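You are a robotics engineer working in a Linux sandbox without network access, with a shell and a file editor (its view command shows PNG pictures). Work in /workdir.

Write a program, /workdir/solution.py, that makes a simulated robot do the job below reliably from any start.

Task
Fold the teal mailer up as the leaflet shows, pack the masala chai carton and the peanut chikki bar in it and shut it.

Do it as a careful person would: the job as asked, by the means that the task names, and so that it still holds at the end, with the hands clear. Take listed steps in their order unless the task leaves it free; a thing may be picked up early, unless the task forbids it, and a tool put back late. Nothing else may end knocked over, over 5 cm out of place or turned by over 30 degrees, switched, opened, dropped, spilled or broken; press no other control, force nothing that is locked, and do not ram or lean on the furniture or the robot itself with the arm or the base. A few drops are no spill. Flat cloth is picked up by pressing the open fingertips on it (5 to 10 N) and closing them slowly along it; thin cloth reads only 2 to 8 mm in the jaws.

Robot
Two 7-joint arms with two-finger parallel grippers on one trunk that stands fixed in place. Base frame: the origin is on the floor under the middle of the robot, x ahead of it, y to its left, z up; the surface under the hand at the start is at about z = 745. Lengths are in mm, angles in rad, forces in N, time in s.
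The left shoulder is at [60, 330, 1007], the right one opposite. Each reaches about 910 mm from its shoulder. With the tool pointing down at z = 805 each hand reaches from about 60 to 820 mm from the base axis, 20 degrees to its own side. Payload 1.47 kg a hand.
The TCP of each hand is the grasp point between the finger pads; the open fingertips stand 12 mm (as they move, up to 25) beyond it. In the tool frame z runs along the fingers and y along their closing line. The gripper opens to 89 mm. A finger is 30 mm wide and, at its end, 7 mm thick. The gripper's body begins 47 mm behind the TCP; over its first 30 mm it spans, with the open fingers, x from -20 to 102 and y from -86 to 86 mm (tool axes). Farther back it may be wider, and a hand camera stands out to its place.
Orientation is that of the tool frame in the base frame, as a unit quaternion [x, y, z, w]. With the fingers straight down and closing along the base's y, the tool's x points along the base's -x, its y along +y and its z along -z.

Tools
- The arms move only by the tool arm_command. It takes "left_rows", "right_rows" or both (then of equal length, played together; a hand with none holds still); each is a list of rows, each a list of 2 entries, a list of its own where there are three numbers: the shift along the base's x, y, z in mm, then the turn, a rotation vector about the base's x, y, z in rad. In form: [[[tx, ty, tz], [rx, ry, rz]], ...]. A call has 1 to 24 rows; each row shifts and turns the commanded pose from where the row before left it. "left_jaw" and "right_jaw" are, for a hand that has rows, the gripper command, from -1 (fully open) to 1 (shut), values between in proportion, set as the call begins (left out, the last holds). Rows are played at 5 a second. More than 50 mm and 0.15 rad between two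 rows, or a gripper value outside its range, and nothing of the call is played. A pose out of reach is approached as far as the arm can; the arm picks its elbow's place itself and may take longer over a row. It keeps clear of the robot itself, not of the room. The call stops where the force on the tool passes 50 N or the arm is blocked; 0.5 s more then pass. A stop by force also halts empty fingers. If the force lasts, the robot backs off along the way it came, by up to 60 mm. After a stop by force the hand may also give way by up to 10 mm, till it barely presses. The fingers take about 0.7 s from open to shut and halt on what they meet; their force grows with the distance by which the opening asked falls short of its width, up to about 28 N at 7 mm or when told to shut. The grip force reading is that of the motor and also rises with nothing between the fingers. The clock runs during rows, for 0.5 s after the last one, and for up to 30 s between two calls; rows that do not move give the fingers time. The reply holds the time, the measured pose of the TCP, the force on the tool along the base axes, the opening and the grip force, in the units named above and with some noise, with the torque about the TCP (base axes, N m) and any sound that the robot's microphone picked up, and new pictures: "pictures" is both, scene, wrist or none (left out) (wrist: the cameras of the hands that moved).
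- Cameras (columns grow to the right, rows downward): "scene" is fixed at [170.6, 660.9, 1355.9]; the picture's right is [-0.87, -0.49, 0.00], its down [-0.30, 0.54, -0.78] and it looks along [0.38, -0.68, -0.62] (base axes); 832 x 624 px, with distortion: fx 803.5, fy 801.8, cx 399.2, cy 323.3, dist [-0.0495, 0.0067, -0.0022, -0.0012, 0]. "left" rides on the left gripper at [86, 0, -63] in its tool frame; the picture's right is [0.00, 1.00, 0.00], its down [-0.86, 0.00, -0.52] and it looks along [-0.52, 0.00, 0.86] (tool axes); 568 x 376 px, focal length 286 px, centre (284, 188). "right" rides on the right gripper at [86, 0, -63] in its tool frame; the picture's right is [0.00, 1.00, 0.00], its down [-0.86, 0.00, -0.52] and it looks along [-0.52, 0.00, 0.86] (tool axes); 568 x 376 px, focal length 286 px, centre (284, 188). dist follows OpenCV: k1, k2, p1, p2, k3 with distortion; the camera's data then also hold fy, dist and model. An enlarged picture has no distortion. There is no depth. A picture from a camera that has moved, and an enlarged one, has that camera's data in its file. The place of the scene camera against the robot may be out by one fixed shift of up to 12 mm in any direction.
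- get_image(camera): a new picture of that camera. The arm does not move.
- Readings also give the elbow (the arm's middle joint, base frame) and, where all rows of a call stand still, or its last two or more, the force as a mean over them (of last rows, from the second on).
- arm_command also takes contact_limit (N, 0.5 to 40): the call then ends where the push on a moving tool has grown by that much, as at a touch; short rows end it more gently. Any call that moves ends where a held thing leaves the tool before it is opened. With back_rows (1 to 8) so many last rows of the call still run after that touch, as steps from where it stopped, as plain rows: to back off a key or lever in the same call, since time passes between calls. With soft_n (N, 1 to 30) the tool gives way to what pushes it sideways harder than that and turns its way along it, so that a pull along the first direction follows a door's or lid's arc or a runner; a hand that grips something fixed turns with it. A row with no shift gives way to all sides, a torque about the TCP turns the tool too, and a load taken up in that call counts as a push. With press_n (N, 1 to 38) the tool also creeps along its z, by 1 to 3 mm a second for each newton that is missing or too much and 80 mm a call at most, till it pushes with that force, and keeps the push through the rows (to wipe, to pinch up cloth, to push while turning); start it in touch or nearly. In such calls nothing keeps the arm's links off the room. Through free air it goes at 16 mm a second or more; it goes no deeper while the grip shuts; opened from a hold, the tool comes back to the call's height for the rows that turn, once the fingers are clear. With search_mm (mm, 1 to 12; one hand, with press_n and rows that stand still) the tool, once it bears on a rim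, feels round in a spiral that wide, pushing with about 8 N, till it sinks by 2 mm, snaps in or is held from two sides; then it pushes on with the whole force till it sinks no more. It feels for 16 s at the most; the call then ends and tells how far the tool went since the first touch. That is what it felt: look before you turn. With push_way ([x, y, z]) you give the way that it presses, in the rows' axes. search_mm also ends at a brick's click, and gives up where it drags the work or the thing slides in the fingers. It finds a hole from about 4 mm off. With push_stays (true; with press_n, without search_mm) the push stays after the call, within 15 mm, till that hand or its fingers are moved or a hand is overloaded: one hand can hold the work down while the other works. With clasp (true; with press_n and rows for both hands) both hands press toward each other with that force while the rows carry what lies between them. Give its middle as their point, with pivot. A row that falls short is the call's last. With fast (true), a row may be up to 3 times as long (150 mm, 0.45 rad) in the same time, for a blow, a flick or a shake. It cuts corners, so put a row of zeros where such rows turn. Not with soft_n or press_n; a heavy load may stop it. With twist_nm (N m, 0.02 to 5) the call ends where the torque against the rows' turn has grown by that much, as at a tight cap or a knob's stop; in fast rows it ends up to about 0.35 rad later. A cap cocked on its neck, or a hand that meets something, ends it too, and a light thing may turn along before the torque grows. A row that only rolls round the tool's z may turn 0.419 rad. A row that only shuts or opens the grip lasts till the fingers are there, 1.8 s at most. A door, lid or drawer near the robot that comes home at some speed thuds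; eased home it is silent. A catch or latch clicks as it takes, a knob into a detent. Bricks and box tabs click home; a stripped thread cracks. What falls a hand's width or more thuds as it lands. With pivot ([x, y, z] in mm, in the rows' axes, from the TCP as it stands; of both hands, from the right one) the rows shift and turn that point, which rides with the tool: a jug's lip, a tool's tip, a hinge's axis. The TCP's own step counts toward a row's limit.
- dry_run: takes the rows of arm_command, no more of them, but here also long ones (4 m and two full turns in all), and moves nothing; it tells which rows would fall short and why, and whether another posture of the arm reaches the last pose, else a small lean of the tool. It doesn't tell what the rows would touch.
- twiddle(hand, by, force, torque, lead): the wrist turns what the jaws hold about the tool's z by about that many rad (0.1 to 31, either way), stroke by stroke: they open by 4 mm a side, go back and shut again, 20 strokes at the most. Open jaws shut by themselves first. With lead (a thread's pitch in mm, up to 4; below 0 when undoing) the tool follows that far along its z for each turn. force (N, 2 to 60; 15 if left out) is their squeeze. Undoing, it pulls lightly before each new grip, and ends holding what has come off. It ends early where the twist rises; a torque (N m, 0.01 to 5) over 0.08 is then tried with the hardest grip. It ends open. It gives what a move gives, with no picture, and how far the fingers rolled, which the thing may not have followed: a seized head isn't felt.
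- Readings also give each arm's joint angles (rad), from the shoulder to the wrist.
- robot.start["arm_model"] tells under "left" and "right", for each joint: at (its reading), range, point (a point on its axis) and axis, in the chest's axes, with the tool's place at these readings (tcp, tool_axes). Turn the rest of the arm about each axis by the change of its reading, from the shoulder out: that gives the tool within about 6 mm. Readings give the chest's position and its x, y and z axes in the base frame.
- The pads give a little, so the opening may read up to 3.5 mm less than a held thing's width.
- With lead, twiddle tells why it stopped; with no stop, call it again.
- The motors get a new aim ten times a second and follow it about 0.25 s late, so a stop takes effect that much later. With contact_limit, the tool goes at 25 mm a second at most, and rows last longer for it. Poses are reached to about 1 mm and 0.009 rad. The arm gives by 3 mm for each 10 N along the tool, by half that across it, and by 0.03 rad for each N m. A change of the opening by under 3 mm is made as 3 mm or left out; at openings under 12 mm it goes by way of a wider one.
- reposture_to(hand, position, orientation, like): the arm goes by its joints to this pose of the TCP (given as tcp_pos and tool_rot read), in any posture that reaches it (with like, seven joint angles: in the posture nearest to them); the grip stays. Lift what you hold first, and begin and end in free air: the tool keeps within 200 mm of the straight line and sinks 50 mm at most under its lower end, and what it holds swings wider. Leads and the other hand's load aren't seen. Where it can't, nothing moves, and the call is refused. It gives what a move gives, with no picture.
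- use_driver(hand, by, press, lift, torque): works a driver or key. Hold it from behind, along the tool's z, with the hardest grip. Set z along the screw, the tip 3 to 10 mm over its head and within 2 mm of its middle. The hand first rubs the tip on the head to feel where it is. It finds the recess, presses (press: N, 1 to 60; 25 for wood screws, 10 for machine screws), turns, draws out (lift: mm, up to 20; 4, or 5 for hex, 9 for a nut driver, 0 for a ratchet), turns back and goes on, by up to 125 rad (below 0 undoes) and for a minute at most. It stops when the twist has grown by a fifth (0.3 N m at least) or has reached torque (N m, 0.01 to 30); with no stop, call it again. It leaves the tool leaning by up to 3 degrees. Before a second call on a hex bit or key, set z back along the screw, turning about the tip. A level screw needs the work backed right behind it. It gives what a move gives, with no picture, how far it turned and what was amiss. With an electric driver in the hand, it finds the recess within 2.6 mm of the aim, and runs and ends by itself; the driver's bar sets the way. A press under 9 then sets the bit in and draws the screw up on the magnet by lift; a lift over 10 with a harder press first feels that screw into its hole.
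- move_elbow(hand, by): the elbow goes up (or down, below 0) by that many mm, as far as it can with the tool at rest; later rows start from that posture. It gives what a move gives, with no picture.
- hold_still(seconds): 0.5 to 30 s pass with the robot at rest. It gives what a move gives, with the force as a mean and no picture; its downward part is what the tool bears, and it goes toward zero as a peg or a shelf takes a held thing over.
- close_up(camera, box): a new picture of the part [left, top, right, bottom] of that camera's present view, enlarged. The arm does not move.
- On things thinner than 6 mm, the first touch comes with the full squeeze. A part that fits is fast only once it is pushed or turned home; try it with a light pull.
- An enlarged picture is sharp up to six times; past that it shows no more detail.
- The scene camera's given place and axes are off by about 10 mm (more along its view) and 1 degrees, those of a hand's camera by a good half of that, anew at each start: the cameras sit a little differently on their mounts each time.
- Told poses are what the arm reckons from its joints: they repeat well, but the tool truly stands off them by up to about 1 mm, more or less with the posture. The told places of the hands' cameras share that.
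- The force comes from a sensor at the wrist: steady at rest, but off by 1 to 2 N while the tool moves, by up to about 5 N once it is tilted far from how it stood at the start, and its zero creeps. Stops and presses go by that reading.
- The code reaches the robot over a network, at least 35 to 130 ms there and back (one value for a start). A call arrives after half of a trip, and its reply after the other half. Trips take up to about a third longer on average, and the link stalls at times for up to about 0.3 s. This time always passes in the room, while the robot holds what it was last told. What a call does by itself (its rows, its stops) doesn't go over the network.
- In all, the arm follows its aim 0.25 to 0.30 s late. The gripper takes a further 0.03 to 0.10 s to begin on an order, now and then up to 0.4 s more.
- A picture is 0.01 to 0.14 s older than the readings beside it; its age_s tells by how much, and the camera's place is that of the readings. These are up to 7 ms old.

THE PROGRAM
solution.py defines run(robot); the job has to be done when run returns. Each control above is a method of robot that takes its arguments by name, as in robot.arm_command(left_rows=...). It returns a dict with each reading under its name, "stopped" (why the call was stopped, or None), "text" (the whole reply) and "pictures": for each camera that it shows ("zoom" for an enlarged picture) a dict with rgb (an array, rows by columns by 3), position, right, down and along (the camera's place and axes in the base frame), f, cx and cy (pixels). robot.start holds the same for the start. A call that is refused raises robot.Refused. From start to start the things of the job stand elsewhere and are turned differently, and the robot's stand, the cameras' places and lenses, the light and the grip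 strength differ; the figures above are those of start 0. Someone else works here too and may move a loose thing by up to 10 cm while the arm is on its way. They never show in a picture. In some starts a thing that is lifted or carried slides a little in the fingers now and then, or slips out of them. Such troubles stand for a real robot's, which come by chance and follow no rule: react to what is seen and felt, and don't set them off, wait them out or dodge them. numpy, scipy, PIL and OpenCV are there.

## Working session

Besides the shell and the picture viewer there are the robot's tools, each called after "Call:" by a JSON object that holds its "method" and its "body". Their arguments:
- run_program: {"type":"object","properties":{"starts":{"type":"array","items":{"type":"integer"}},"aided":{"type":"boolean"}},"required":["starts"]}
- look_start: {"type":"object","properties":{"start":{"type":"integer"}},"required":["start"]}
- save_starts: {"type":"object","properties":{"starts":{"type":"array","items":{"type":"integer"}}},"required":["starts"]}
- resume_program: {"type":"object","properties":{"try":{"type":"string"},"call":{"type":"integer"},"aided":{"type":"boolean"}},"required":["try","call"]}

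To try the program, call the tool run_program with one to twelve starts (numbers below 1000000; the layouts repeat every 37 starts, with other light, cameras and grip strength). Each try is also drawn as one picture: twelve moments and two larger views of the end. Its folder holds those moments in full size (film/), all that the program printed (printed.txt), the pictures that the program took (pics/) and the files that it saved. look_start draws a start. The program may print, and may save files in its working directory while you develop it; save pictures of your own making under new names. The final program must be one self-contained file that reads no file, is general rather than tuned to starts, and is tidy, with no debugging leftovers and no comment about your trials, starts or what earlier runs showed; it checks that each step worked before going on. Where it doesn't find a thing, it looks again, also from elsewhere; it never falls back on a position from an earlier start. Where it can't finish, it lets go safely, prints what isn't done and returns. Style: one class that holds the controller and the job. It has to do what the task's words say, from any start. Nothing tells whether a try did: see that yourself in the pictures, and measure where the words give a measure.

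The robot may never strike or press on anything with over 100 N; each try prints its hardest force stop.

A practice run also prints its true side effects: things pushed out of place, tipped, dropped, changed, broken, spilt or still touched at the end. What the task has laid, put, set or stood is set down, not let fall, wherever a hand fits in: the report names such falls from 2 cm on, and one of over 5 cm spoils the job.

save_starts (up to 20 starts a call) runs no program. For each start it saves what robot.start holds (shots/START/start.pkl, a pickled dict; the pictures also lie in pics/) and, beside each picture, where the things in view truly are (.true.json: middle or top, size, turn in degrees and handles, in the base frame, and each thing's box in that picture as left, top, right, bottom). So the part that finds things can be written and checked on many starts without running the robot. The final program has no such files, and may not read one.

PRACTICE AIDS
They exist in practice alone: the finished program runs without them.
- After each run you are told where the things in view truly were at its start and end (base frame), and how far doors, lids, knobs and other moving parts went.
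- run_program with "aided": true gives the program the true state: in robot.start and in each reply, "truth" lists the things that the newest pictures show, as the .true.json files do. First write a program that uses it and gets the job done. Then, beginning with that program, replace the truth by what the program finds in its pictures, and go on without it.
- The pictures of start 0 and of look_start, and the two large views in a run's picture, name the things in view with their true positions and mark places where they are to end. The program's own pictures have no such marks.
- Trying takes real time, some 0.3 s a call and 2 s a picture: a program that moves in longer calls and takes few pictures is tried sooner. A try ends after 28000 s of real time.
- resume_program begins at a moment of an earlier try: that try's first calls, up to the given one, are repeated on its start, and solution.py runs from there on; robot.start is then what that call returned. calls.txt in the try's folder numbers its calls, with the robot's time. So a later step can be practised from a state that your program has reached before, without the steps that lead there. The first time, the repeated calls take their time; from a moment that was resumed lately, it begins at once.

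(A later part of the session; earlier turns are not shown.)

View /workdir/v/scenes0.png

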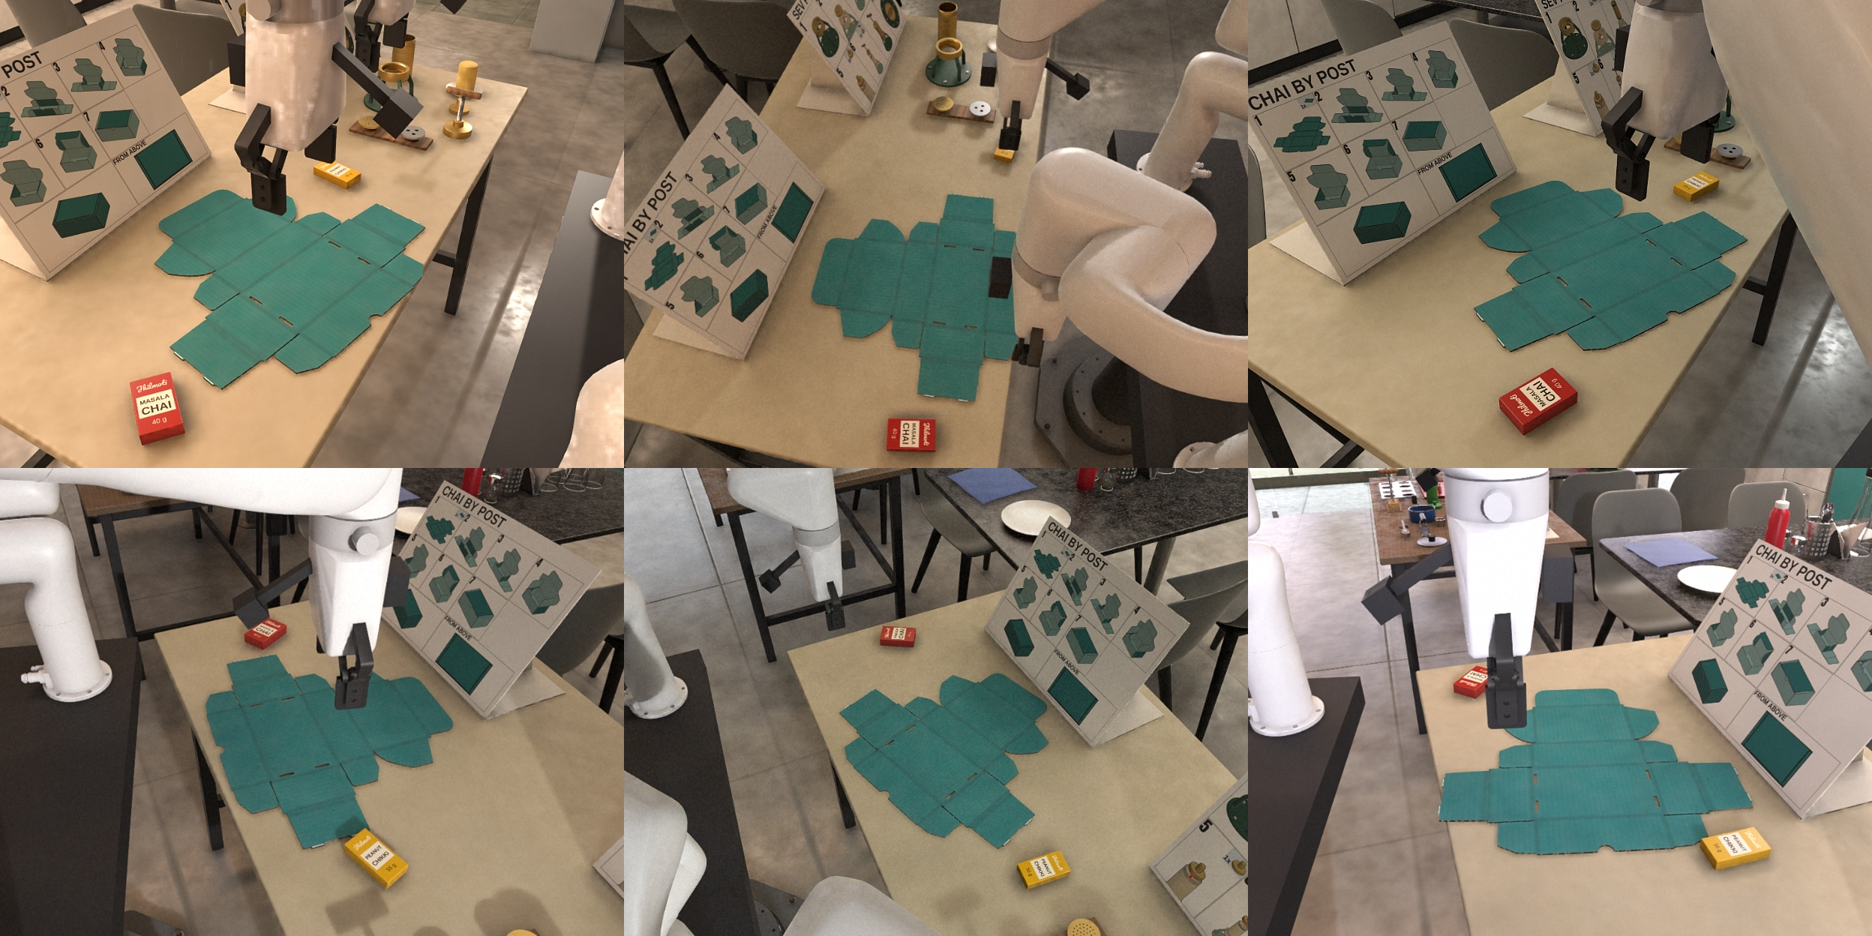

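View /workdir/v/scenes6.png

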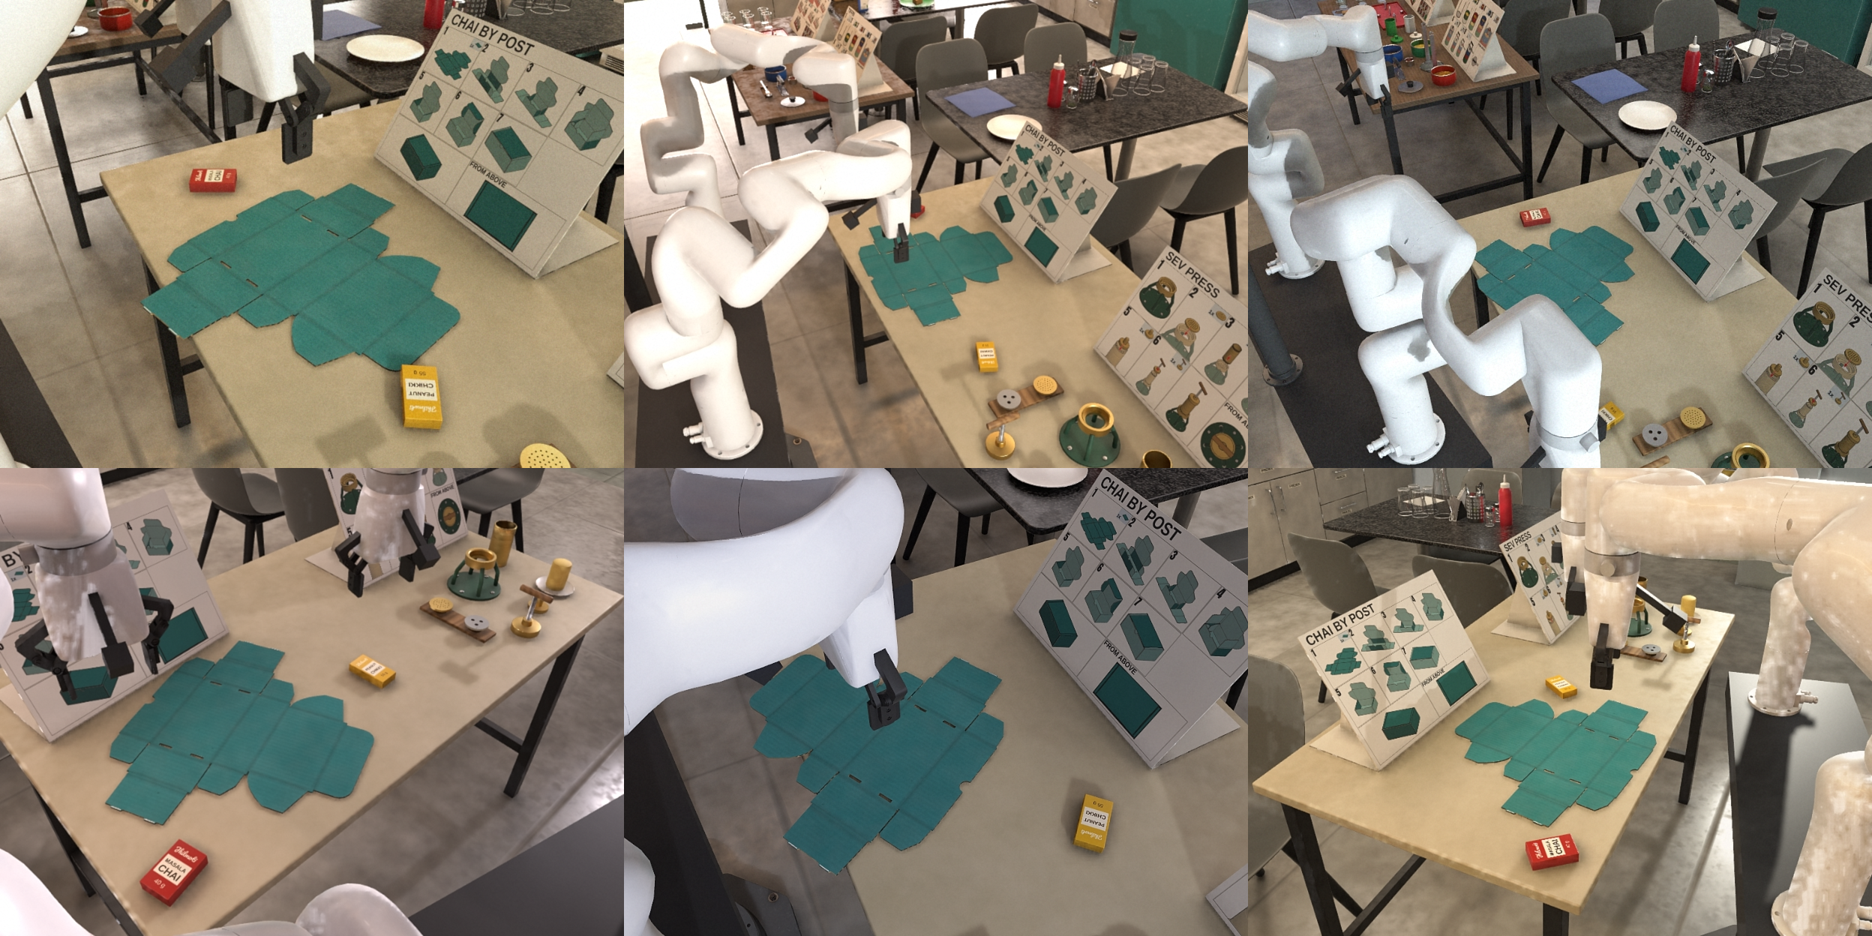

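View /workdir/v/scenes24.png

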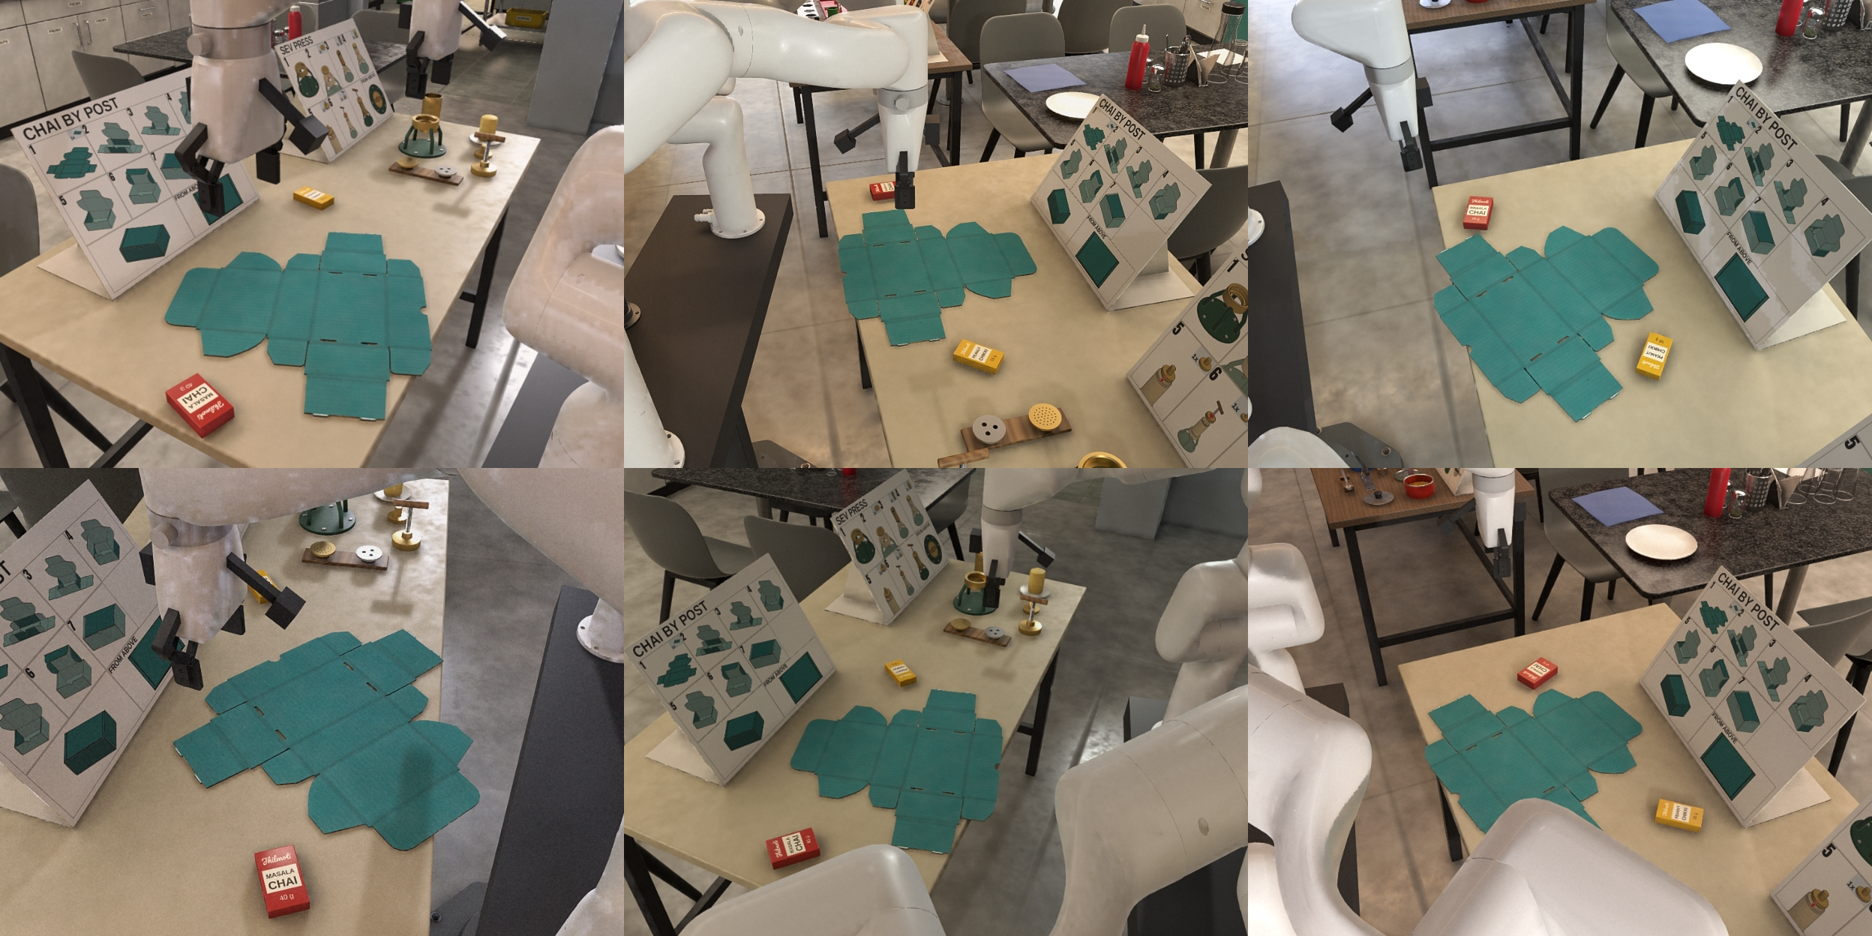

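```bash
cd /workdir && cat > lib0.py <<'EOF'
import numpy as np, cv2, pickle, time
from scipy.spatial.transform import Rotation as Rot
DOWN=np.array([[-1,0,0],[0,1,0],[0,0,-1.]])
def rot(v): return Rot.from_rotvec(np.asarray(v,float)).as_matrix()
def rv(R): return Rot.from_matrix(R).as_rotvec()
class Ctl:
    def __init__(s,robot):
        s.r=robot; s.last=robot.start
        s.cmd={h:s.pose(h) for h in('left','right')}
    def pose(s,h):
        return np.array(s.last[h+'_tcp_pos'],float),Rot.from_quat(s.last[h+'_tool_rot']).as_matrix()
    def go(s,h,p,R,step=45,astep=0.14,**kw):
        p0,R0=s.cmd[h]; p=np.array(p,float)
        d=p-p0; w=rv(R@R0.T)
        n=int(max(1,np.ceil(np.linalg.norm(d)/step),np.ceil(np.linalg.norm(w)/astep)))
        rows=[[list(d/n),list(w/n)]]*n
        while rows:
            s.last=s.r.arm_command(**{h+'_rows':rows[:24]},**kw); rows=rows[24:]
        s.cmd[h]=(p,R)
        return s.last
EOF
cat lib0.py > solution.py; cat >> solution.py <<'EOF'
def run(robot):
    c=Ctl(robot)
    print(robot.start.keys())
    for t in robot.start['truth']: print(t)
    out={}
    c.go('right',[400,-300,1050],DOWN)
    r=c.go('left',[560,20,1000],rot([0,-0.45,0])@DOWN,pictures='both')
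    print(r['text']); out['a']=r
    for t in r['truth']: print(t)
    for i,b in enumerate([[100,20,300,170],[280,20,480,170],[100,150,300,300],[280,150,480,300]]):
        out['z%d'%i]=robot.close_up(camera='left',box=b)
    r=c.go('left',[540,45,1100],rot([0,0,-0.25])@rot([0,0.54,0])@DOWN,pictures='both'); out['b']=r
    print(r['text'])
    for t in r['truth']: print(t)
    r=c.go('left',[470,60,900],rot([0,0,-0.25])@DOWN,pictures='both',left_jaw=1); out['c']=r
    print(r['text'])
    pickle.dump(out,open('out.pkl','wb'))
EOF
```

```text
(no output)
```

Call:
{"method": "run_program", "body": {"starts": [0], "aided": true}}

```text
start 0: the program ran to its end; ended at 9 s after 8 calls; force stops 0; side effects: none; picture: runs/003_start0/film.png
truly, at the start (base frame, mm): teal mailer middle [467.0, 63.0, 746.0], turned -104.0 degrees; masala chai carton middle [522.0, 356.0, 755.0], turned -132.0 degrees; teal mailer inside top [471.0, 62.0, 748.0], turned -104.0 degrees; peanut chikki bar middle [559.0, -212.0, 753.0], turned -103.0 degrees; teal mailer right wall top middle [427.0, -91.0, 746.0], turned to 0.0 degrees (shut 90.0, open 0.0); teal mailer right inner wall middle [418.0, -124.0, 746.0], turned to 0.0 degrees (shut 90.0, open 0.0); teal mailer right outer wall middle [436.0, -58.0, 746.0], turned to -0.0 degrees (shut 90.0, open 0.0); teal mailer right back ear middle [522.0, -69.0, 746.0], turned to 0.0 degrees (shut 90.0, open 0.0); teal mailer left front ear middle [412.0, 196.0, 746.0], turned to -0.0 degrees (shut 90.0, open 0.0); teal mailer right front ear middle [354.0, -26.0, 746.0], turned to -0.0 degrees (shut 90.0, open 0.0); teal mailer left wall top middle [507.0, 218.0, 746.0], turned to 0.0 degrees (shut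 90.0, open 0.0); teal mailer left outer wall middle [498.0, 185.0, 746.0], turned to -0.0 degrees (shut 90.0, open 0.0); teal mailer left inner wall middle [515.0, 251.0, 746.0], turned to 0.0 degrees (shut 90.0, open 0.0); teal mailer right lid wing middle [610.0, -82.0, 746.0], turned to 0.0 degrees (shut 90.0, open 0.0); teal mailer front wall middle [382.0, 85.0, 746.0], turned to 0.0 degrees (shut 90.0, open 0.0); teal mailer back wall middle [552.0, 41.0, 746.0], turned to -0.0 degrees (shut 90.0, open 0.0)
truly, at the end (base frame, mm): teal mailer middle [467.0, 63.0, 746.0], turned -104.0 degrees; masala chai carton middle [522.0, 356.0, 755.0], turned -132.0 degrees; teal mailer inside top [471.0, 62.0, 748.0], turned -104.0 degrees; peanut chikki bar middle [559.0, -212.0, 753.0], turned -103.0 degrees; teal mailer back wall middle [552.0, 41.0, 746.0], turned to -0.0 degrees (shut 90.0, open 0.0); teal mailer front wall middle [382.0, 85.0, 746.0], turned to 0.0 degrees (shut 90.0, open 0.0); teal mailer right outer wall middle [436.0, -58.0, 746.0], turned to -0.0 degrees (shut 90.0, open 0.0); teal mailer right back ear middle [522.0, -69.0, 746.0], turned to 0.0 degrees (shut 90.0, open 0.0); teal mailer left outer wall middle [498.0, 185.0, 746.0], turned to -0.0 degrees (shut 90.0, open 0.0); teal mailer right front ear middle [354.0, -26.0, 746.0], turned to -0.0 degrees (shut 90.0, open 0.0); teal mailer left back ear middle [579.0, 153.0, 746.0], turned to 0.0 degrees (shut 90.0, open 0.0); teal mailer right wall top middle [427.0, -91.0, 746.0], turned to 0.0 degrees (shut 90.0, open 0.0); teal mailer left front ear middle [412.0, 196.0, 746.0], turned to -0.0 degrees (shut 90.0, open 0.0); teal mailer lid middle [636.0, 20.0, 746.0], turned to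 -0.0 degrees (shut 90.0, open 0.0); teal mailer left wall top middle [507.0, 218.0, 746.0], turned to 0.0 degrees (shut 90.0, open 0.0); teal mailer right inner wall middle [418.0, -124.0, 746.0], turned to 0.0 degrees (shut 90.0, open 0.0)
truly, parts that move: teal mailer right wall top turns from 90 (shut) to 0 (open) degrees: 0 at the start, 0 to 0 on the way, 0 at the end; teal mailer right inner wall turns from 90 (shut) to 0 (open) degrees: 0 at the start, 0 to 0 on the way, 0 at the end; teal mailer right outer wall turns from 90 (shut) to 0 (open) degrees: -0 at the start, -0 to -0 on the way, -0 at the end; teal mailer right back ear turns from 90 (shut) to 0 (open) degrees: 0 at the start, 0 to 0 on the way, 0 at the end; teal mailer left front ear turns from 90 (shut) to 0 (open) degrees: -0 at the start, -0 to -0 on the way, -0 at the end; teal mailer right front ear turns from 90 (shut) to 0 (open) degrees: -0 at the start, -0 to -0 on the way, -0 at the end; teal mailer left wall top turns from 90 (shut) to 0 (open) degrees: 0 at the start, 0 to 0 on the way, 0 at the end; teal mailer left outer wall turns from 90 (shut) to 0 (open) degrees: -0 at the start, -0 to -0 on the way, -0 at the end
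ize': [44.0, 170.0, 20.0], 'yaw': -90.0, 'tilt': 0, 'foot_top_z': [745.0, 765.0]}
{'name': 'teal mailer lid', 'centre': [636.0, 20.0, 746.0], 'moves': 'turns', 'axis': [-0.25, -0.97, 0.0], 'pivot': [583.0, 34.0, 746.0], 'now': -0.0, 'shut_open': [90.0, 0.0]}
{'name': 'teal mailer right back ear', 'centre': [522.0, -69.0, 746.0], 'handles': [[513.0, -87.0, 746.0]], 'moves': 'turns', 'axis': [-0.97, 0.25, 0.0], 'pivot': [530.0, -46.0, 746.0], 'now': 0.0, 'shut_open': [90.0, 0.0]}
{'name': 'brass sev die', 'centre': [575.0, -405.0, 767.0], 'size': [51.0, 51.0, 4.0], 'yaw': 0.0, 'tilt': 0, 'foot_top_z': [765.0, 769.0]}
{'name': 'teal mailer left back ear', 'centre': [579.0, 153.0, 746.0], 'handles': [[580.0, 173.0, 746.0]], 'moves': 'turns', 'axis': [0.97, -0.25, 0.0], 'pivot': [575.0, 128.0, 746.0], 'now': 0.0, 'shut_open': [90.0, 0.0]}
{'name': 'teal mailer right inner wall', 'centre': [418.0, -124.0, 746.0], 'handles': [[413.0, -147.0, 746.0]], 'moves': 'turns', 'axis': [-0.97, 0.25, 0.0], 'pivot': [426.0, -94.0, 746.0], 'now': 0.0, 'shut_open': [90.0, 0.0]}
{'name': 'teal mailer right lid wing', 'centre': [610.0, -82.0, 746.0], 'handles': [[615.0, -107.0, 746.0]], 'moves': 'turns', 'axis': [-0.97, 0.25, 0.0], 'pivot': [614.0, -59.0, 746.0], 'now': 0.0, 'shut_open': [90.0, 0.0]}
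{'name': 'teal mailer left lid wing', 'centre': [662.0, 122.0, 746.0], 'handles': [[679.0, 141.0, 746.0]], 'moves': 'turns', 'axis': [0.97, -0.25, 0.0], 'pivot': [655.0, 100.0, 746.0], 'now': 0.0, 'shut_open': [90.0, 0.0]}
{'name': 'teal mailer right outer wall', 'centre': [436.0, -58.0, 746.0], 'moves': 'turns', 'axis': [-0.97, 0.25, 0.0], 'pivot': [444.0, -27.0, 746.0], 'now': -0.0, 'shut_open': [90.0, 0.0]}
clock: 9.1
left_tcp_pos: [473.5, 54.0, 874.8]
left_tool_rot: [0.091, 0.988, -0.017, 0.122]
left_wrist_force: [-0.2, 0.2, -0.2]
left_ft_torque: [-0.04, -0.02, -0.01]
left_opening: 0.0
left_grasp_force: 22.7
left_joint angles: [0.754, 0.084, -0.143, 2.306, -0.157, 0.529, -2.585]
left_elbow: [121.2, 283.1, 1295.1]
right_tcp_pos: [400.8, -299.6, 1050.0]
right_tool_rot: [-0.001, 1.0, 0.0, 0.0]
right_wrist_force: [0.2, 0.1, 0.1]
right_ft_torque: [0.0, 0.03, -0.01]
right_opening: 88.8
right_grasp_force: 0.1
right_joint angles: [0.389, -0.482, -0.239, 2.246, -0.112, 1.368, -2.943]
right_elbow: [-18.9, -376.1, 1290.0]
left joints allow a turn about the tool's z of: [0.349, -5.76]
chest position: [0.0, -0.0, 1007.0]
chest axes: [[1.0, 0.0001, 0.0], [-0.0001, 1.0, 0.0], [0.0, 0.0, 1.0]]
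```

```bash
cd /workdir && ls -R runs/003_start0 && cat runs/003_start0/calls.txt | cut -c1-400 && grep -v "^{" runs/003_start0/printed.txt | cut -c1-600; python3 -c "
import pickle
o=pickle.load(open('runs/003_start0/out.pkl','rb'))
print(o['c'].keys()); print(o['c']['stopped']); print(o['z0'].keys(), o['z0']['text'])
for t in o['b']['truth']:
    if 'lid' in t['name'] or 'leaf' in t['name'] or 'flap' in t['name'] or 'tuck' in t['name']: print(t)
"
```

```text
runs/003_start0:
calls.txt
film
film.png
out.pkl
pics
printed.txt
solution.py

runs/003_start0/film:
00_0s.png
01_0s.png
02_4s.png
03_4s.png
04_4s.png
05_7s.png
06_7s.png
07_9s.png
08_9s.png
09_9s.png
10_9s.png
11_9s.png

runs/003_start0/pics:
000_left.json
000_left.png
000_right.json
000_right.png
000_scene.json
000_scene.png
002_left.json
002_left.png
002_scene.json
002_scene.png
003_zoom.json
003_zoom.png
004_zoom.json
004_zoom.png
005_zoom.json
005_zoom.png
006_zoom.json
006_zoom.png
007_left.json
007_left.png
007_scene.json
007_scene.png
008_left.json
008_left.png
008_scene.json
008_scene.png
1 2.4 s arm_command
2 4.5 s arm_command
3 4.6 s close_up
4 4.6 s close_up
5 4.7 s close_up
6 4.8 s close_up
7 7.0 s arm_command
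8 9.1 s arm_command
dict_keys(['stopped', 'text', 'clock', 'left_tcp_pos', 'left_tool_rot', 'left_wrist_force', 'left_ft_torque', 'left_opening', 'left_grasp_force', 'left_joint angles', 'left_elbow', 'right_tcp_pos', 'right_tool_rot', 'right_wrist_force', 'right_ft_torque', 'right_opening', 'right_grasp_force', 'right_joint angles', 'right_elbow', 'chest position', 'chest axes', 'truth', 'pictures', 'arm_model'])
clock: 4.5
left_tcp_pos: [559.6, 19.7, 1000.3]
left_tool_rot: [-0.002, 0.975, 0.0, 0.221]
left_wrist_force: [0.0, 0.3, -0.1]
left_ft_torque: [-0.03, 0.02, -0.02]
left_opening: 88.8
left_grasp_force: 0.0
left_joint angles: [0.918, 0.138, -0.304, 1.92, -0.318, 0.749, -2.318]
left_elbow: [127.1, 268.1, 1290.1]
right_tcp_pos: [400.7, -299.9, 1050.0]
right_tool_rot: [0.0, 1.0, 0.0, 0.0]
right_wrist_force: [0.4, 0.0, 0.2]
right_ft_torque: [0.01, 0.05, -0.01]
right_opening: 88.8
right_grasp_force: 0.0
right_joint angles: [0.389, -0.483, -0.239, 2.246, -0.112, 1.368, -2.943]
right_elbow: [-18.9, -376.1, 1290.0]
left joints allow a turn about the tool's z of: [0.698, -6.283]
chest position: [0.0, -0.0, 1007.0]
chest axes: [[1.0, -0.0001, 0.0], [0.0001, 1.0, 0.0], [0.0, 0.0, 1.0]]
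clock: 7.0
left_tcp_pos: [544.2, 39.1, 1076.0]
left_tool_rot: [0.093, 0.985, 0.025, -0.144]
left_wrist_force: [-0.2, -0.5, 0.3]
left_ft_torque: [0.06, -0.04, -0.02]
left_opening: 88.8
left_grasp_force: 0.0
left_joint angles: [0.545, 0.859, -0.162, 0.417, 0.201, 2.155, -2.822]
left_elbow: [282.9, 205.0, 1158.8]
left hand out of reach, approached as far as the arm can: row 7 (row 7: the arm is stretched; short by 13.0 mm and 0.122 rad)
right_tcp_pos: [400.8, -299.8, 1050.0]
right_tool_rot: [0.0, 1.0, 0.0, 0.0]
right_wrist_force: [0.3, 0.1, 0.1]
right_ft_torque: [-0.02, 0.04, -0.01]
right_opening: 88.8
right_grasp_force: 0.0
right_joint angles: [0.389, -0.483, -0.239, 2.246, -0.112, 1.368, -2.943]
right_elbow: [-18.9, -376.1, 1290.0]
left joints allow a turn about the tool's z of: [0.175, -5.934]
chest position: [0.0, -0.0, 1007.0]
chest axes: [[1.0, 0.0, 0.0], [0.0, 1.0, 0.0], [0.0, 0.0, 1.0]]
clock: 9.1
left_tcp_pos: [473.5, 54.0, 874.8]
left_tool_rot: [0.091, 0.988, -0.017, 0.122]
left_wrist_force: [-0.2, 0.2, -0.2]
left_ft_torque: [-0.04, -0.02, -0.01]
left_opening: 0.0
left_grasp_force: 22.7
left_joint angles: [0.754, 0.084, -0.143, 2.306, -0.157, 0.529, -2.585]
left_elbow: [121.2, 283.1, 1295.1]
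right_tcp_pos: [400.8, -299.6, 1050.0]
right_tool_rot: [-0.001, 1.0, 0.0, 0.0]
right_wrist_force: [0.2, 0.1, 0.1]
right_ft_torque: [0.0, 0.03, -0.01]
right_opening: 88.8
right_grasp_force: 0.1
right_joint angles: [0.389, -0.482, -0.239, 2.246, -0.112, 1.368, -2.943]
right_elbow: [-18.9, -376.1, 1290.0]
left joints allow a turn about the tool's z of: [0.349, -5.76]
chest position: [0.0, -0.0, 1007.0]
chest axes: [[1.0, 0.0001, 0.0], [-0.0001, 1.0, 0.0], [0.0, 0.0, 1.0]]
dict_keys(['stopped', 'text', 'clock', 'left_tcp_pos', 'left_tool_rot', 'left_wrist_force', 'left_ft_torque', 'left_opening', 'left_grasp_force', 'left_joint angles', 'left_elbow', 'right_tcp_pos', 'right_tool_rot', 'right_wrist_force', 'right_ft_torque', 'right_opening', 'right_grasp_force', 'right_joint angles', 'right_elbow', "left joints allow a turn about the tool's z of", 'chest position', 'chest axes', 'truth', 'pictures'])
None
dict_keys(['stopped', 'text', '2.51 times; it has an f, cx and cy of its own', 'truth', 'pictures']) 2.51 times; it has an f, cx and cy of its own
{'name': 'teal mailer lid', 'centre': [636.0, 20.0, 746.0], 'moves': 'turns', 'axis': [-0.25, -0.97, 0.0], 'pivot': [583.0, 34.0, 746.0], 'now': -0.0, 'shut_open': [90.0, 0.0]}
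{'name': 'teal mailer right lid wing', 'centre': [610.0, -82.0, 746.0], 'handles': [[615.0, -107.0, 746.0]], 'moves': 'turns', 'axis': [-0.97, 0.25, 0.0], 'pivot': [614.0, -59.0, 746.0], 'now': 0.0, 'shut_open': [90.0, 0.0]}
{'name': 'teal mailer left lid wing', 'centre': [662.0, 122.0, 746.0], 'handles': [[679.0, 141.0, 746.0]], 'moves': 'turns', 'axis': [0.97, -0.25, 0.0], 'pivot': [655.0, 100.0, 746.0], 'now': 0.0, 'shut_open': [90.0, 0.0]}
```

View /workdir/runs/003_start0/film.png

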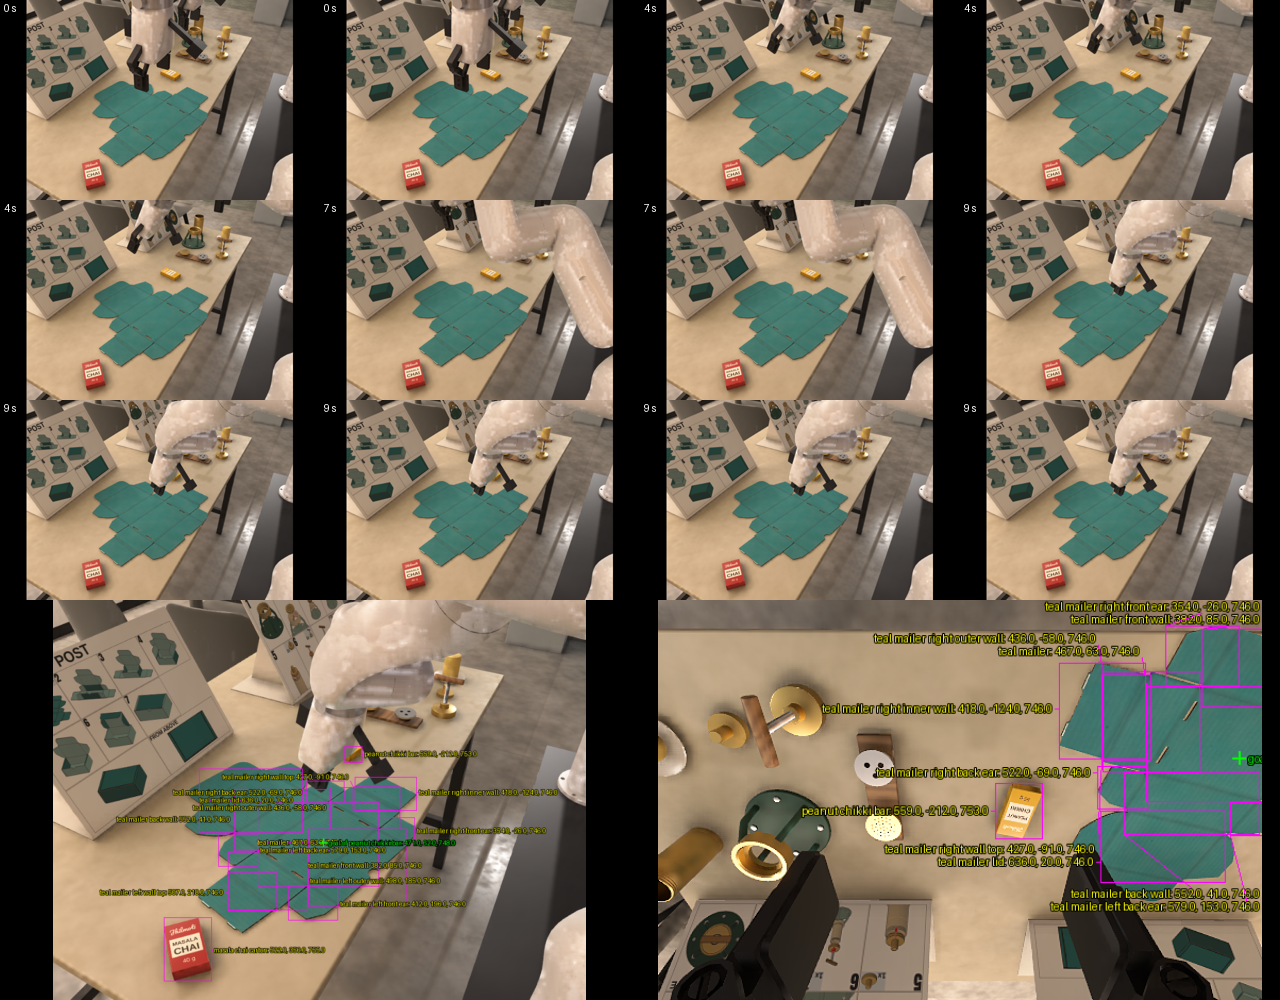

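```bash
cd /workdir && python3 -c "
from PIL import Image
import numpy as np
ims=[Image.open(f'runs/003_start0/pics/00{i}_zoom.png').rotate(180) for i in (6,5,4,3)]
print([i.size for i in ims])
a=Image.open('runs/003_start0/pics/002_left.png').rotate(180).resize((1704,1128),Image.LANCZOS)
a.save('v/a.png')
"
```

```text
[(568, 376), (568, 376), (568, 376), (568, 376)]
```

View /workdir/v/a.png

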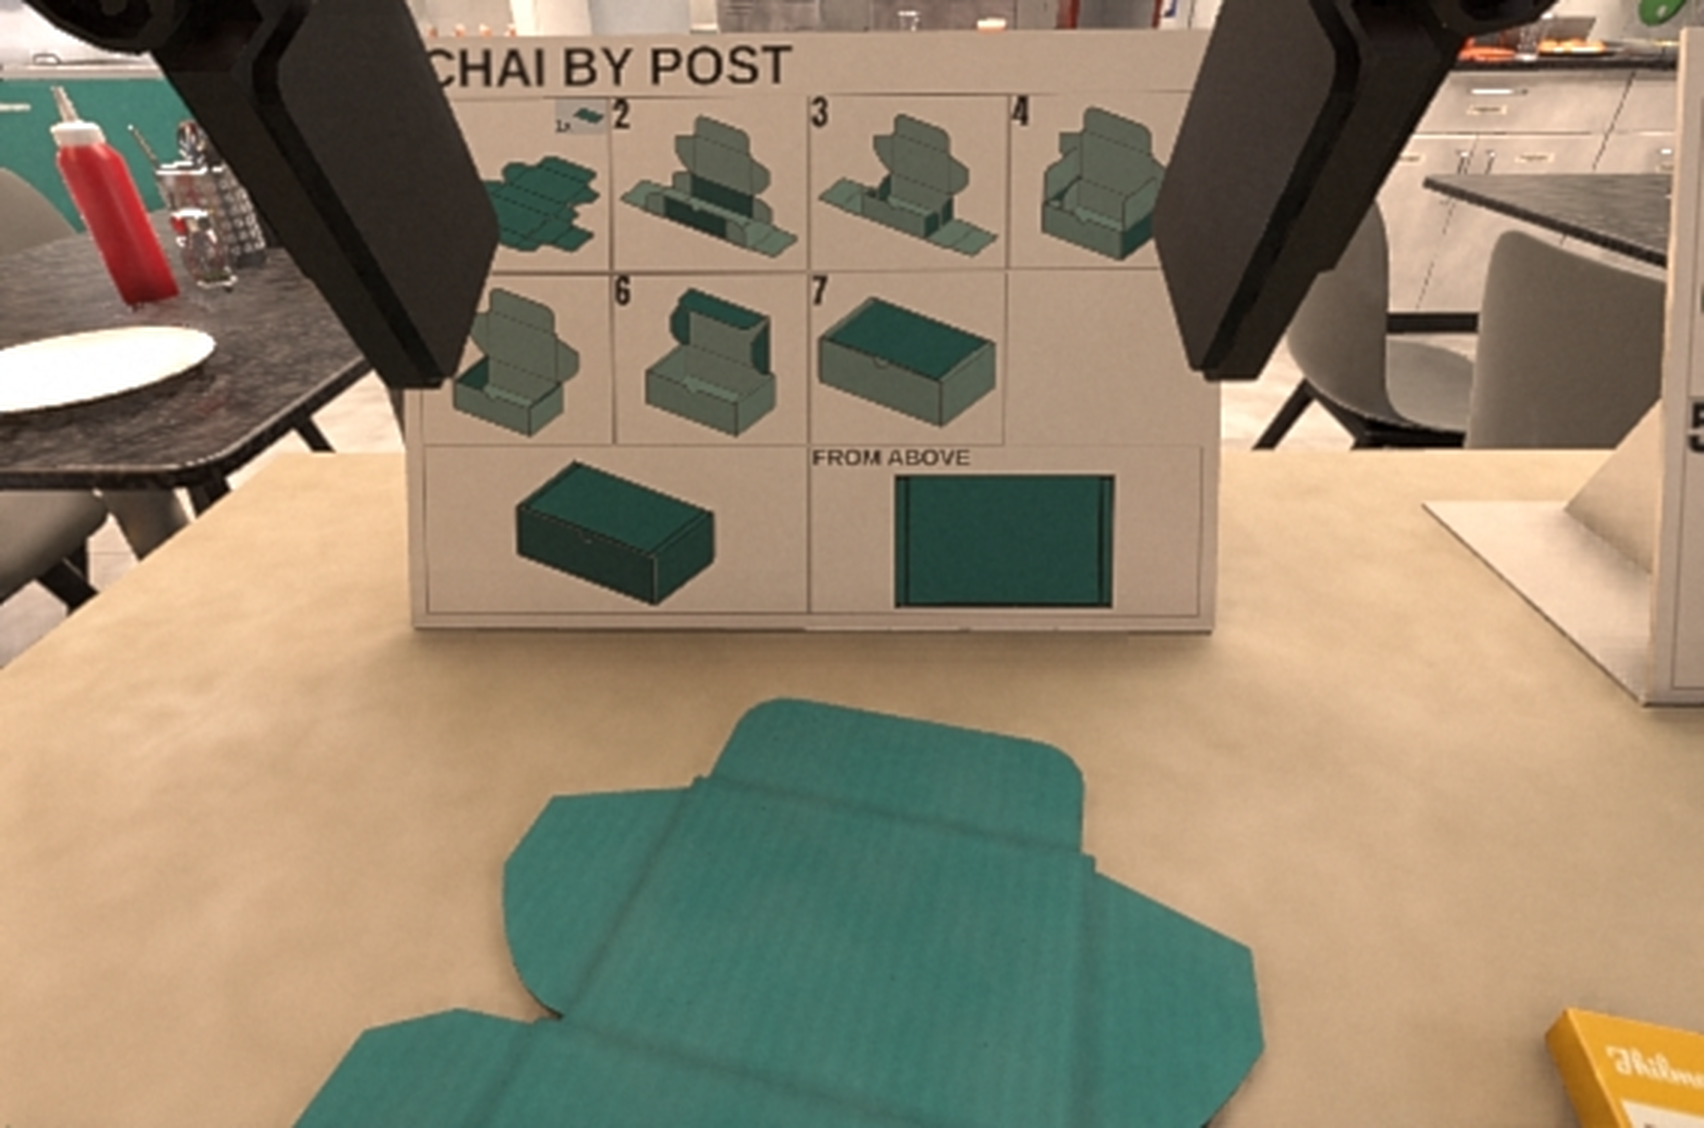

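```bash
cd /workdir && python3 -c "
from PIL import Image
import numpy as np
ims=[np.array(Image.open(f'runs/003_start0/pics/00{i}_zoom.png').rotate(180)) for i in (6,5,4,3)]
Image.fromarray(np.vstack([np.hstack(ims[:2]),np.hstack(ims[2:])])).resize((1704,1128),Image.LANCZOS).save('v/a.png')
ims=[np.array(Image.open(f'runs/003_start0/pics/00{i}_left.png')) for i in (7,8)]
Image.fromarray(np.hstack(ims)).resize((1704,564),Image.LANCZOS).save('v/b.png')
"
```

```text
(no output)
```

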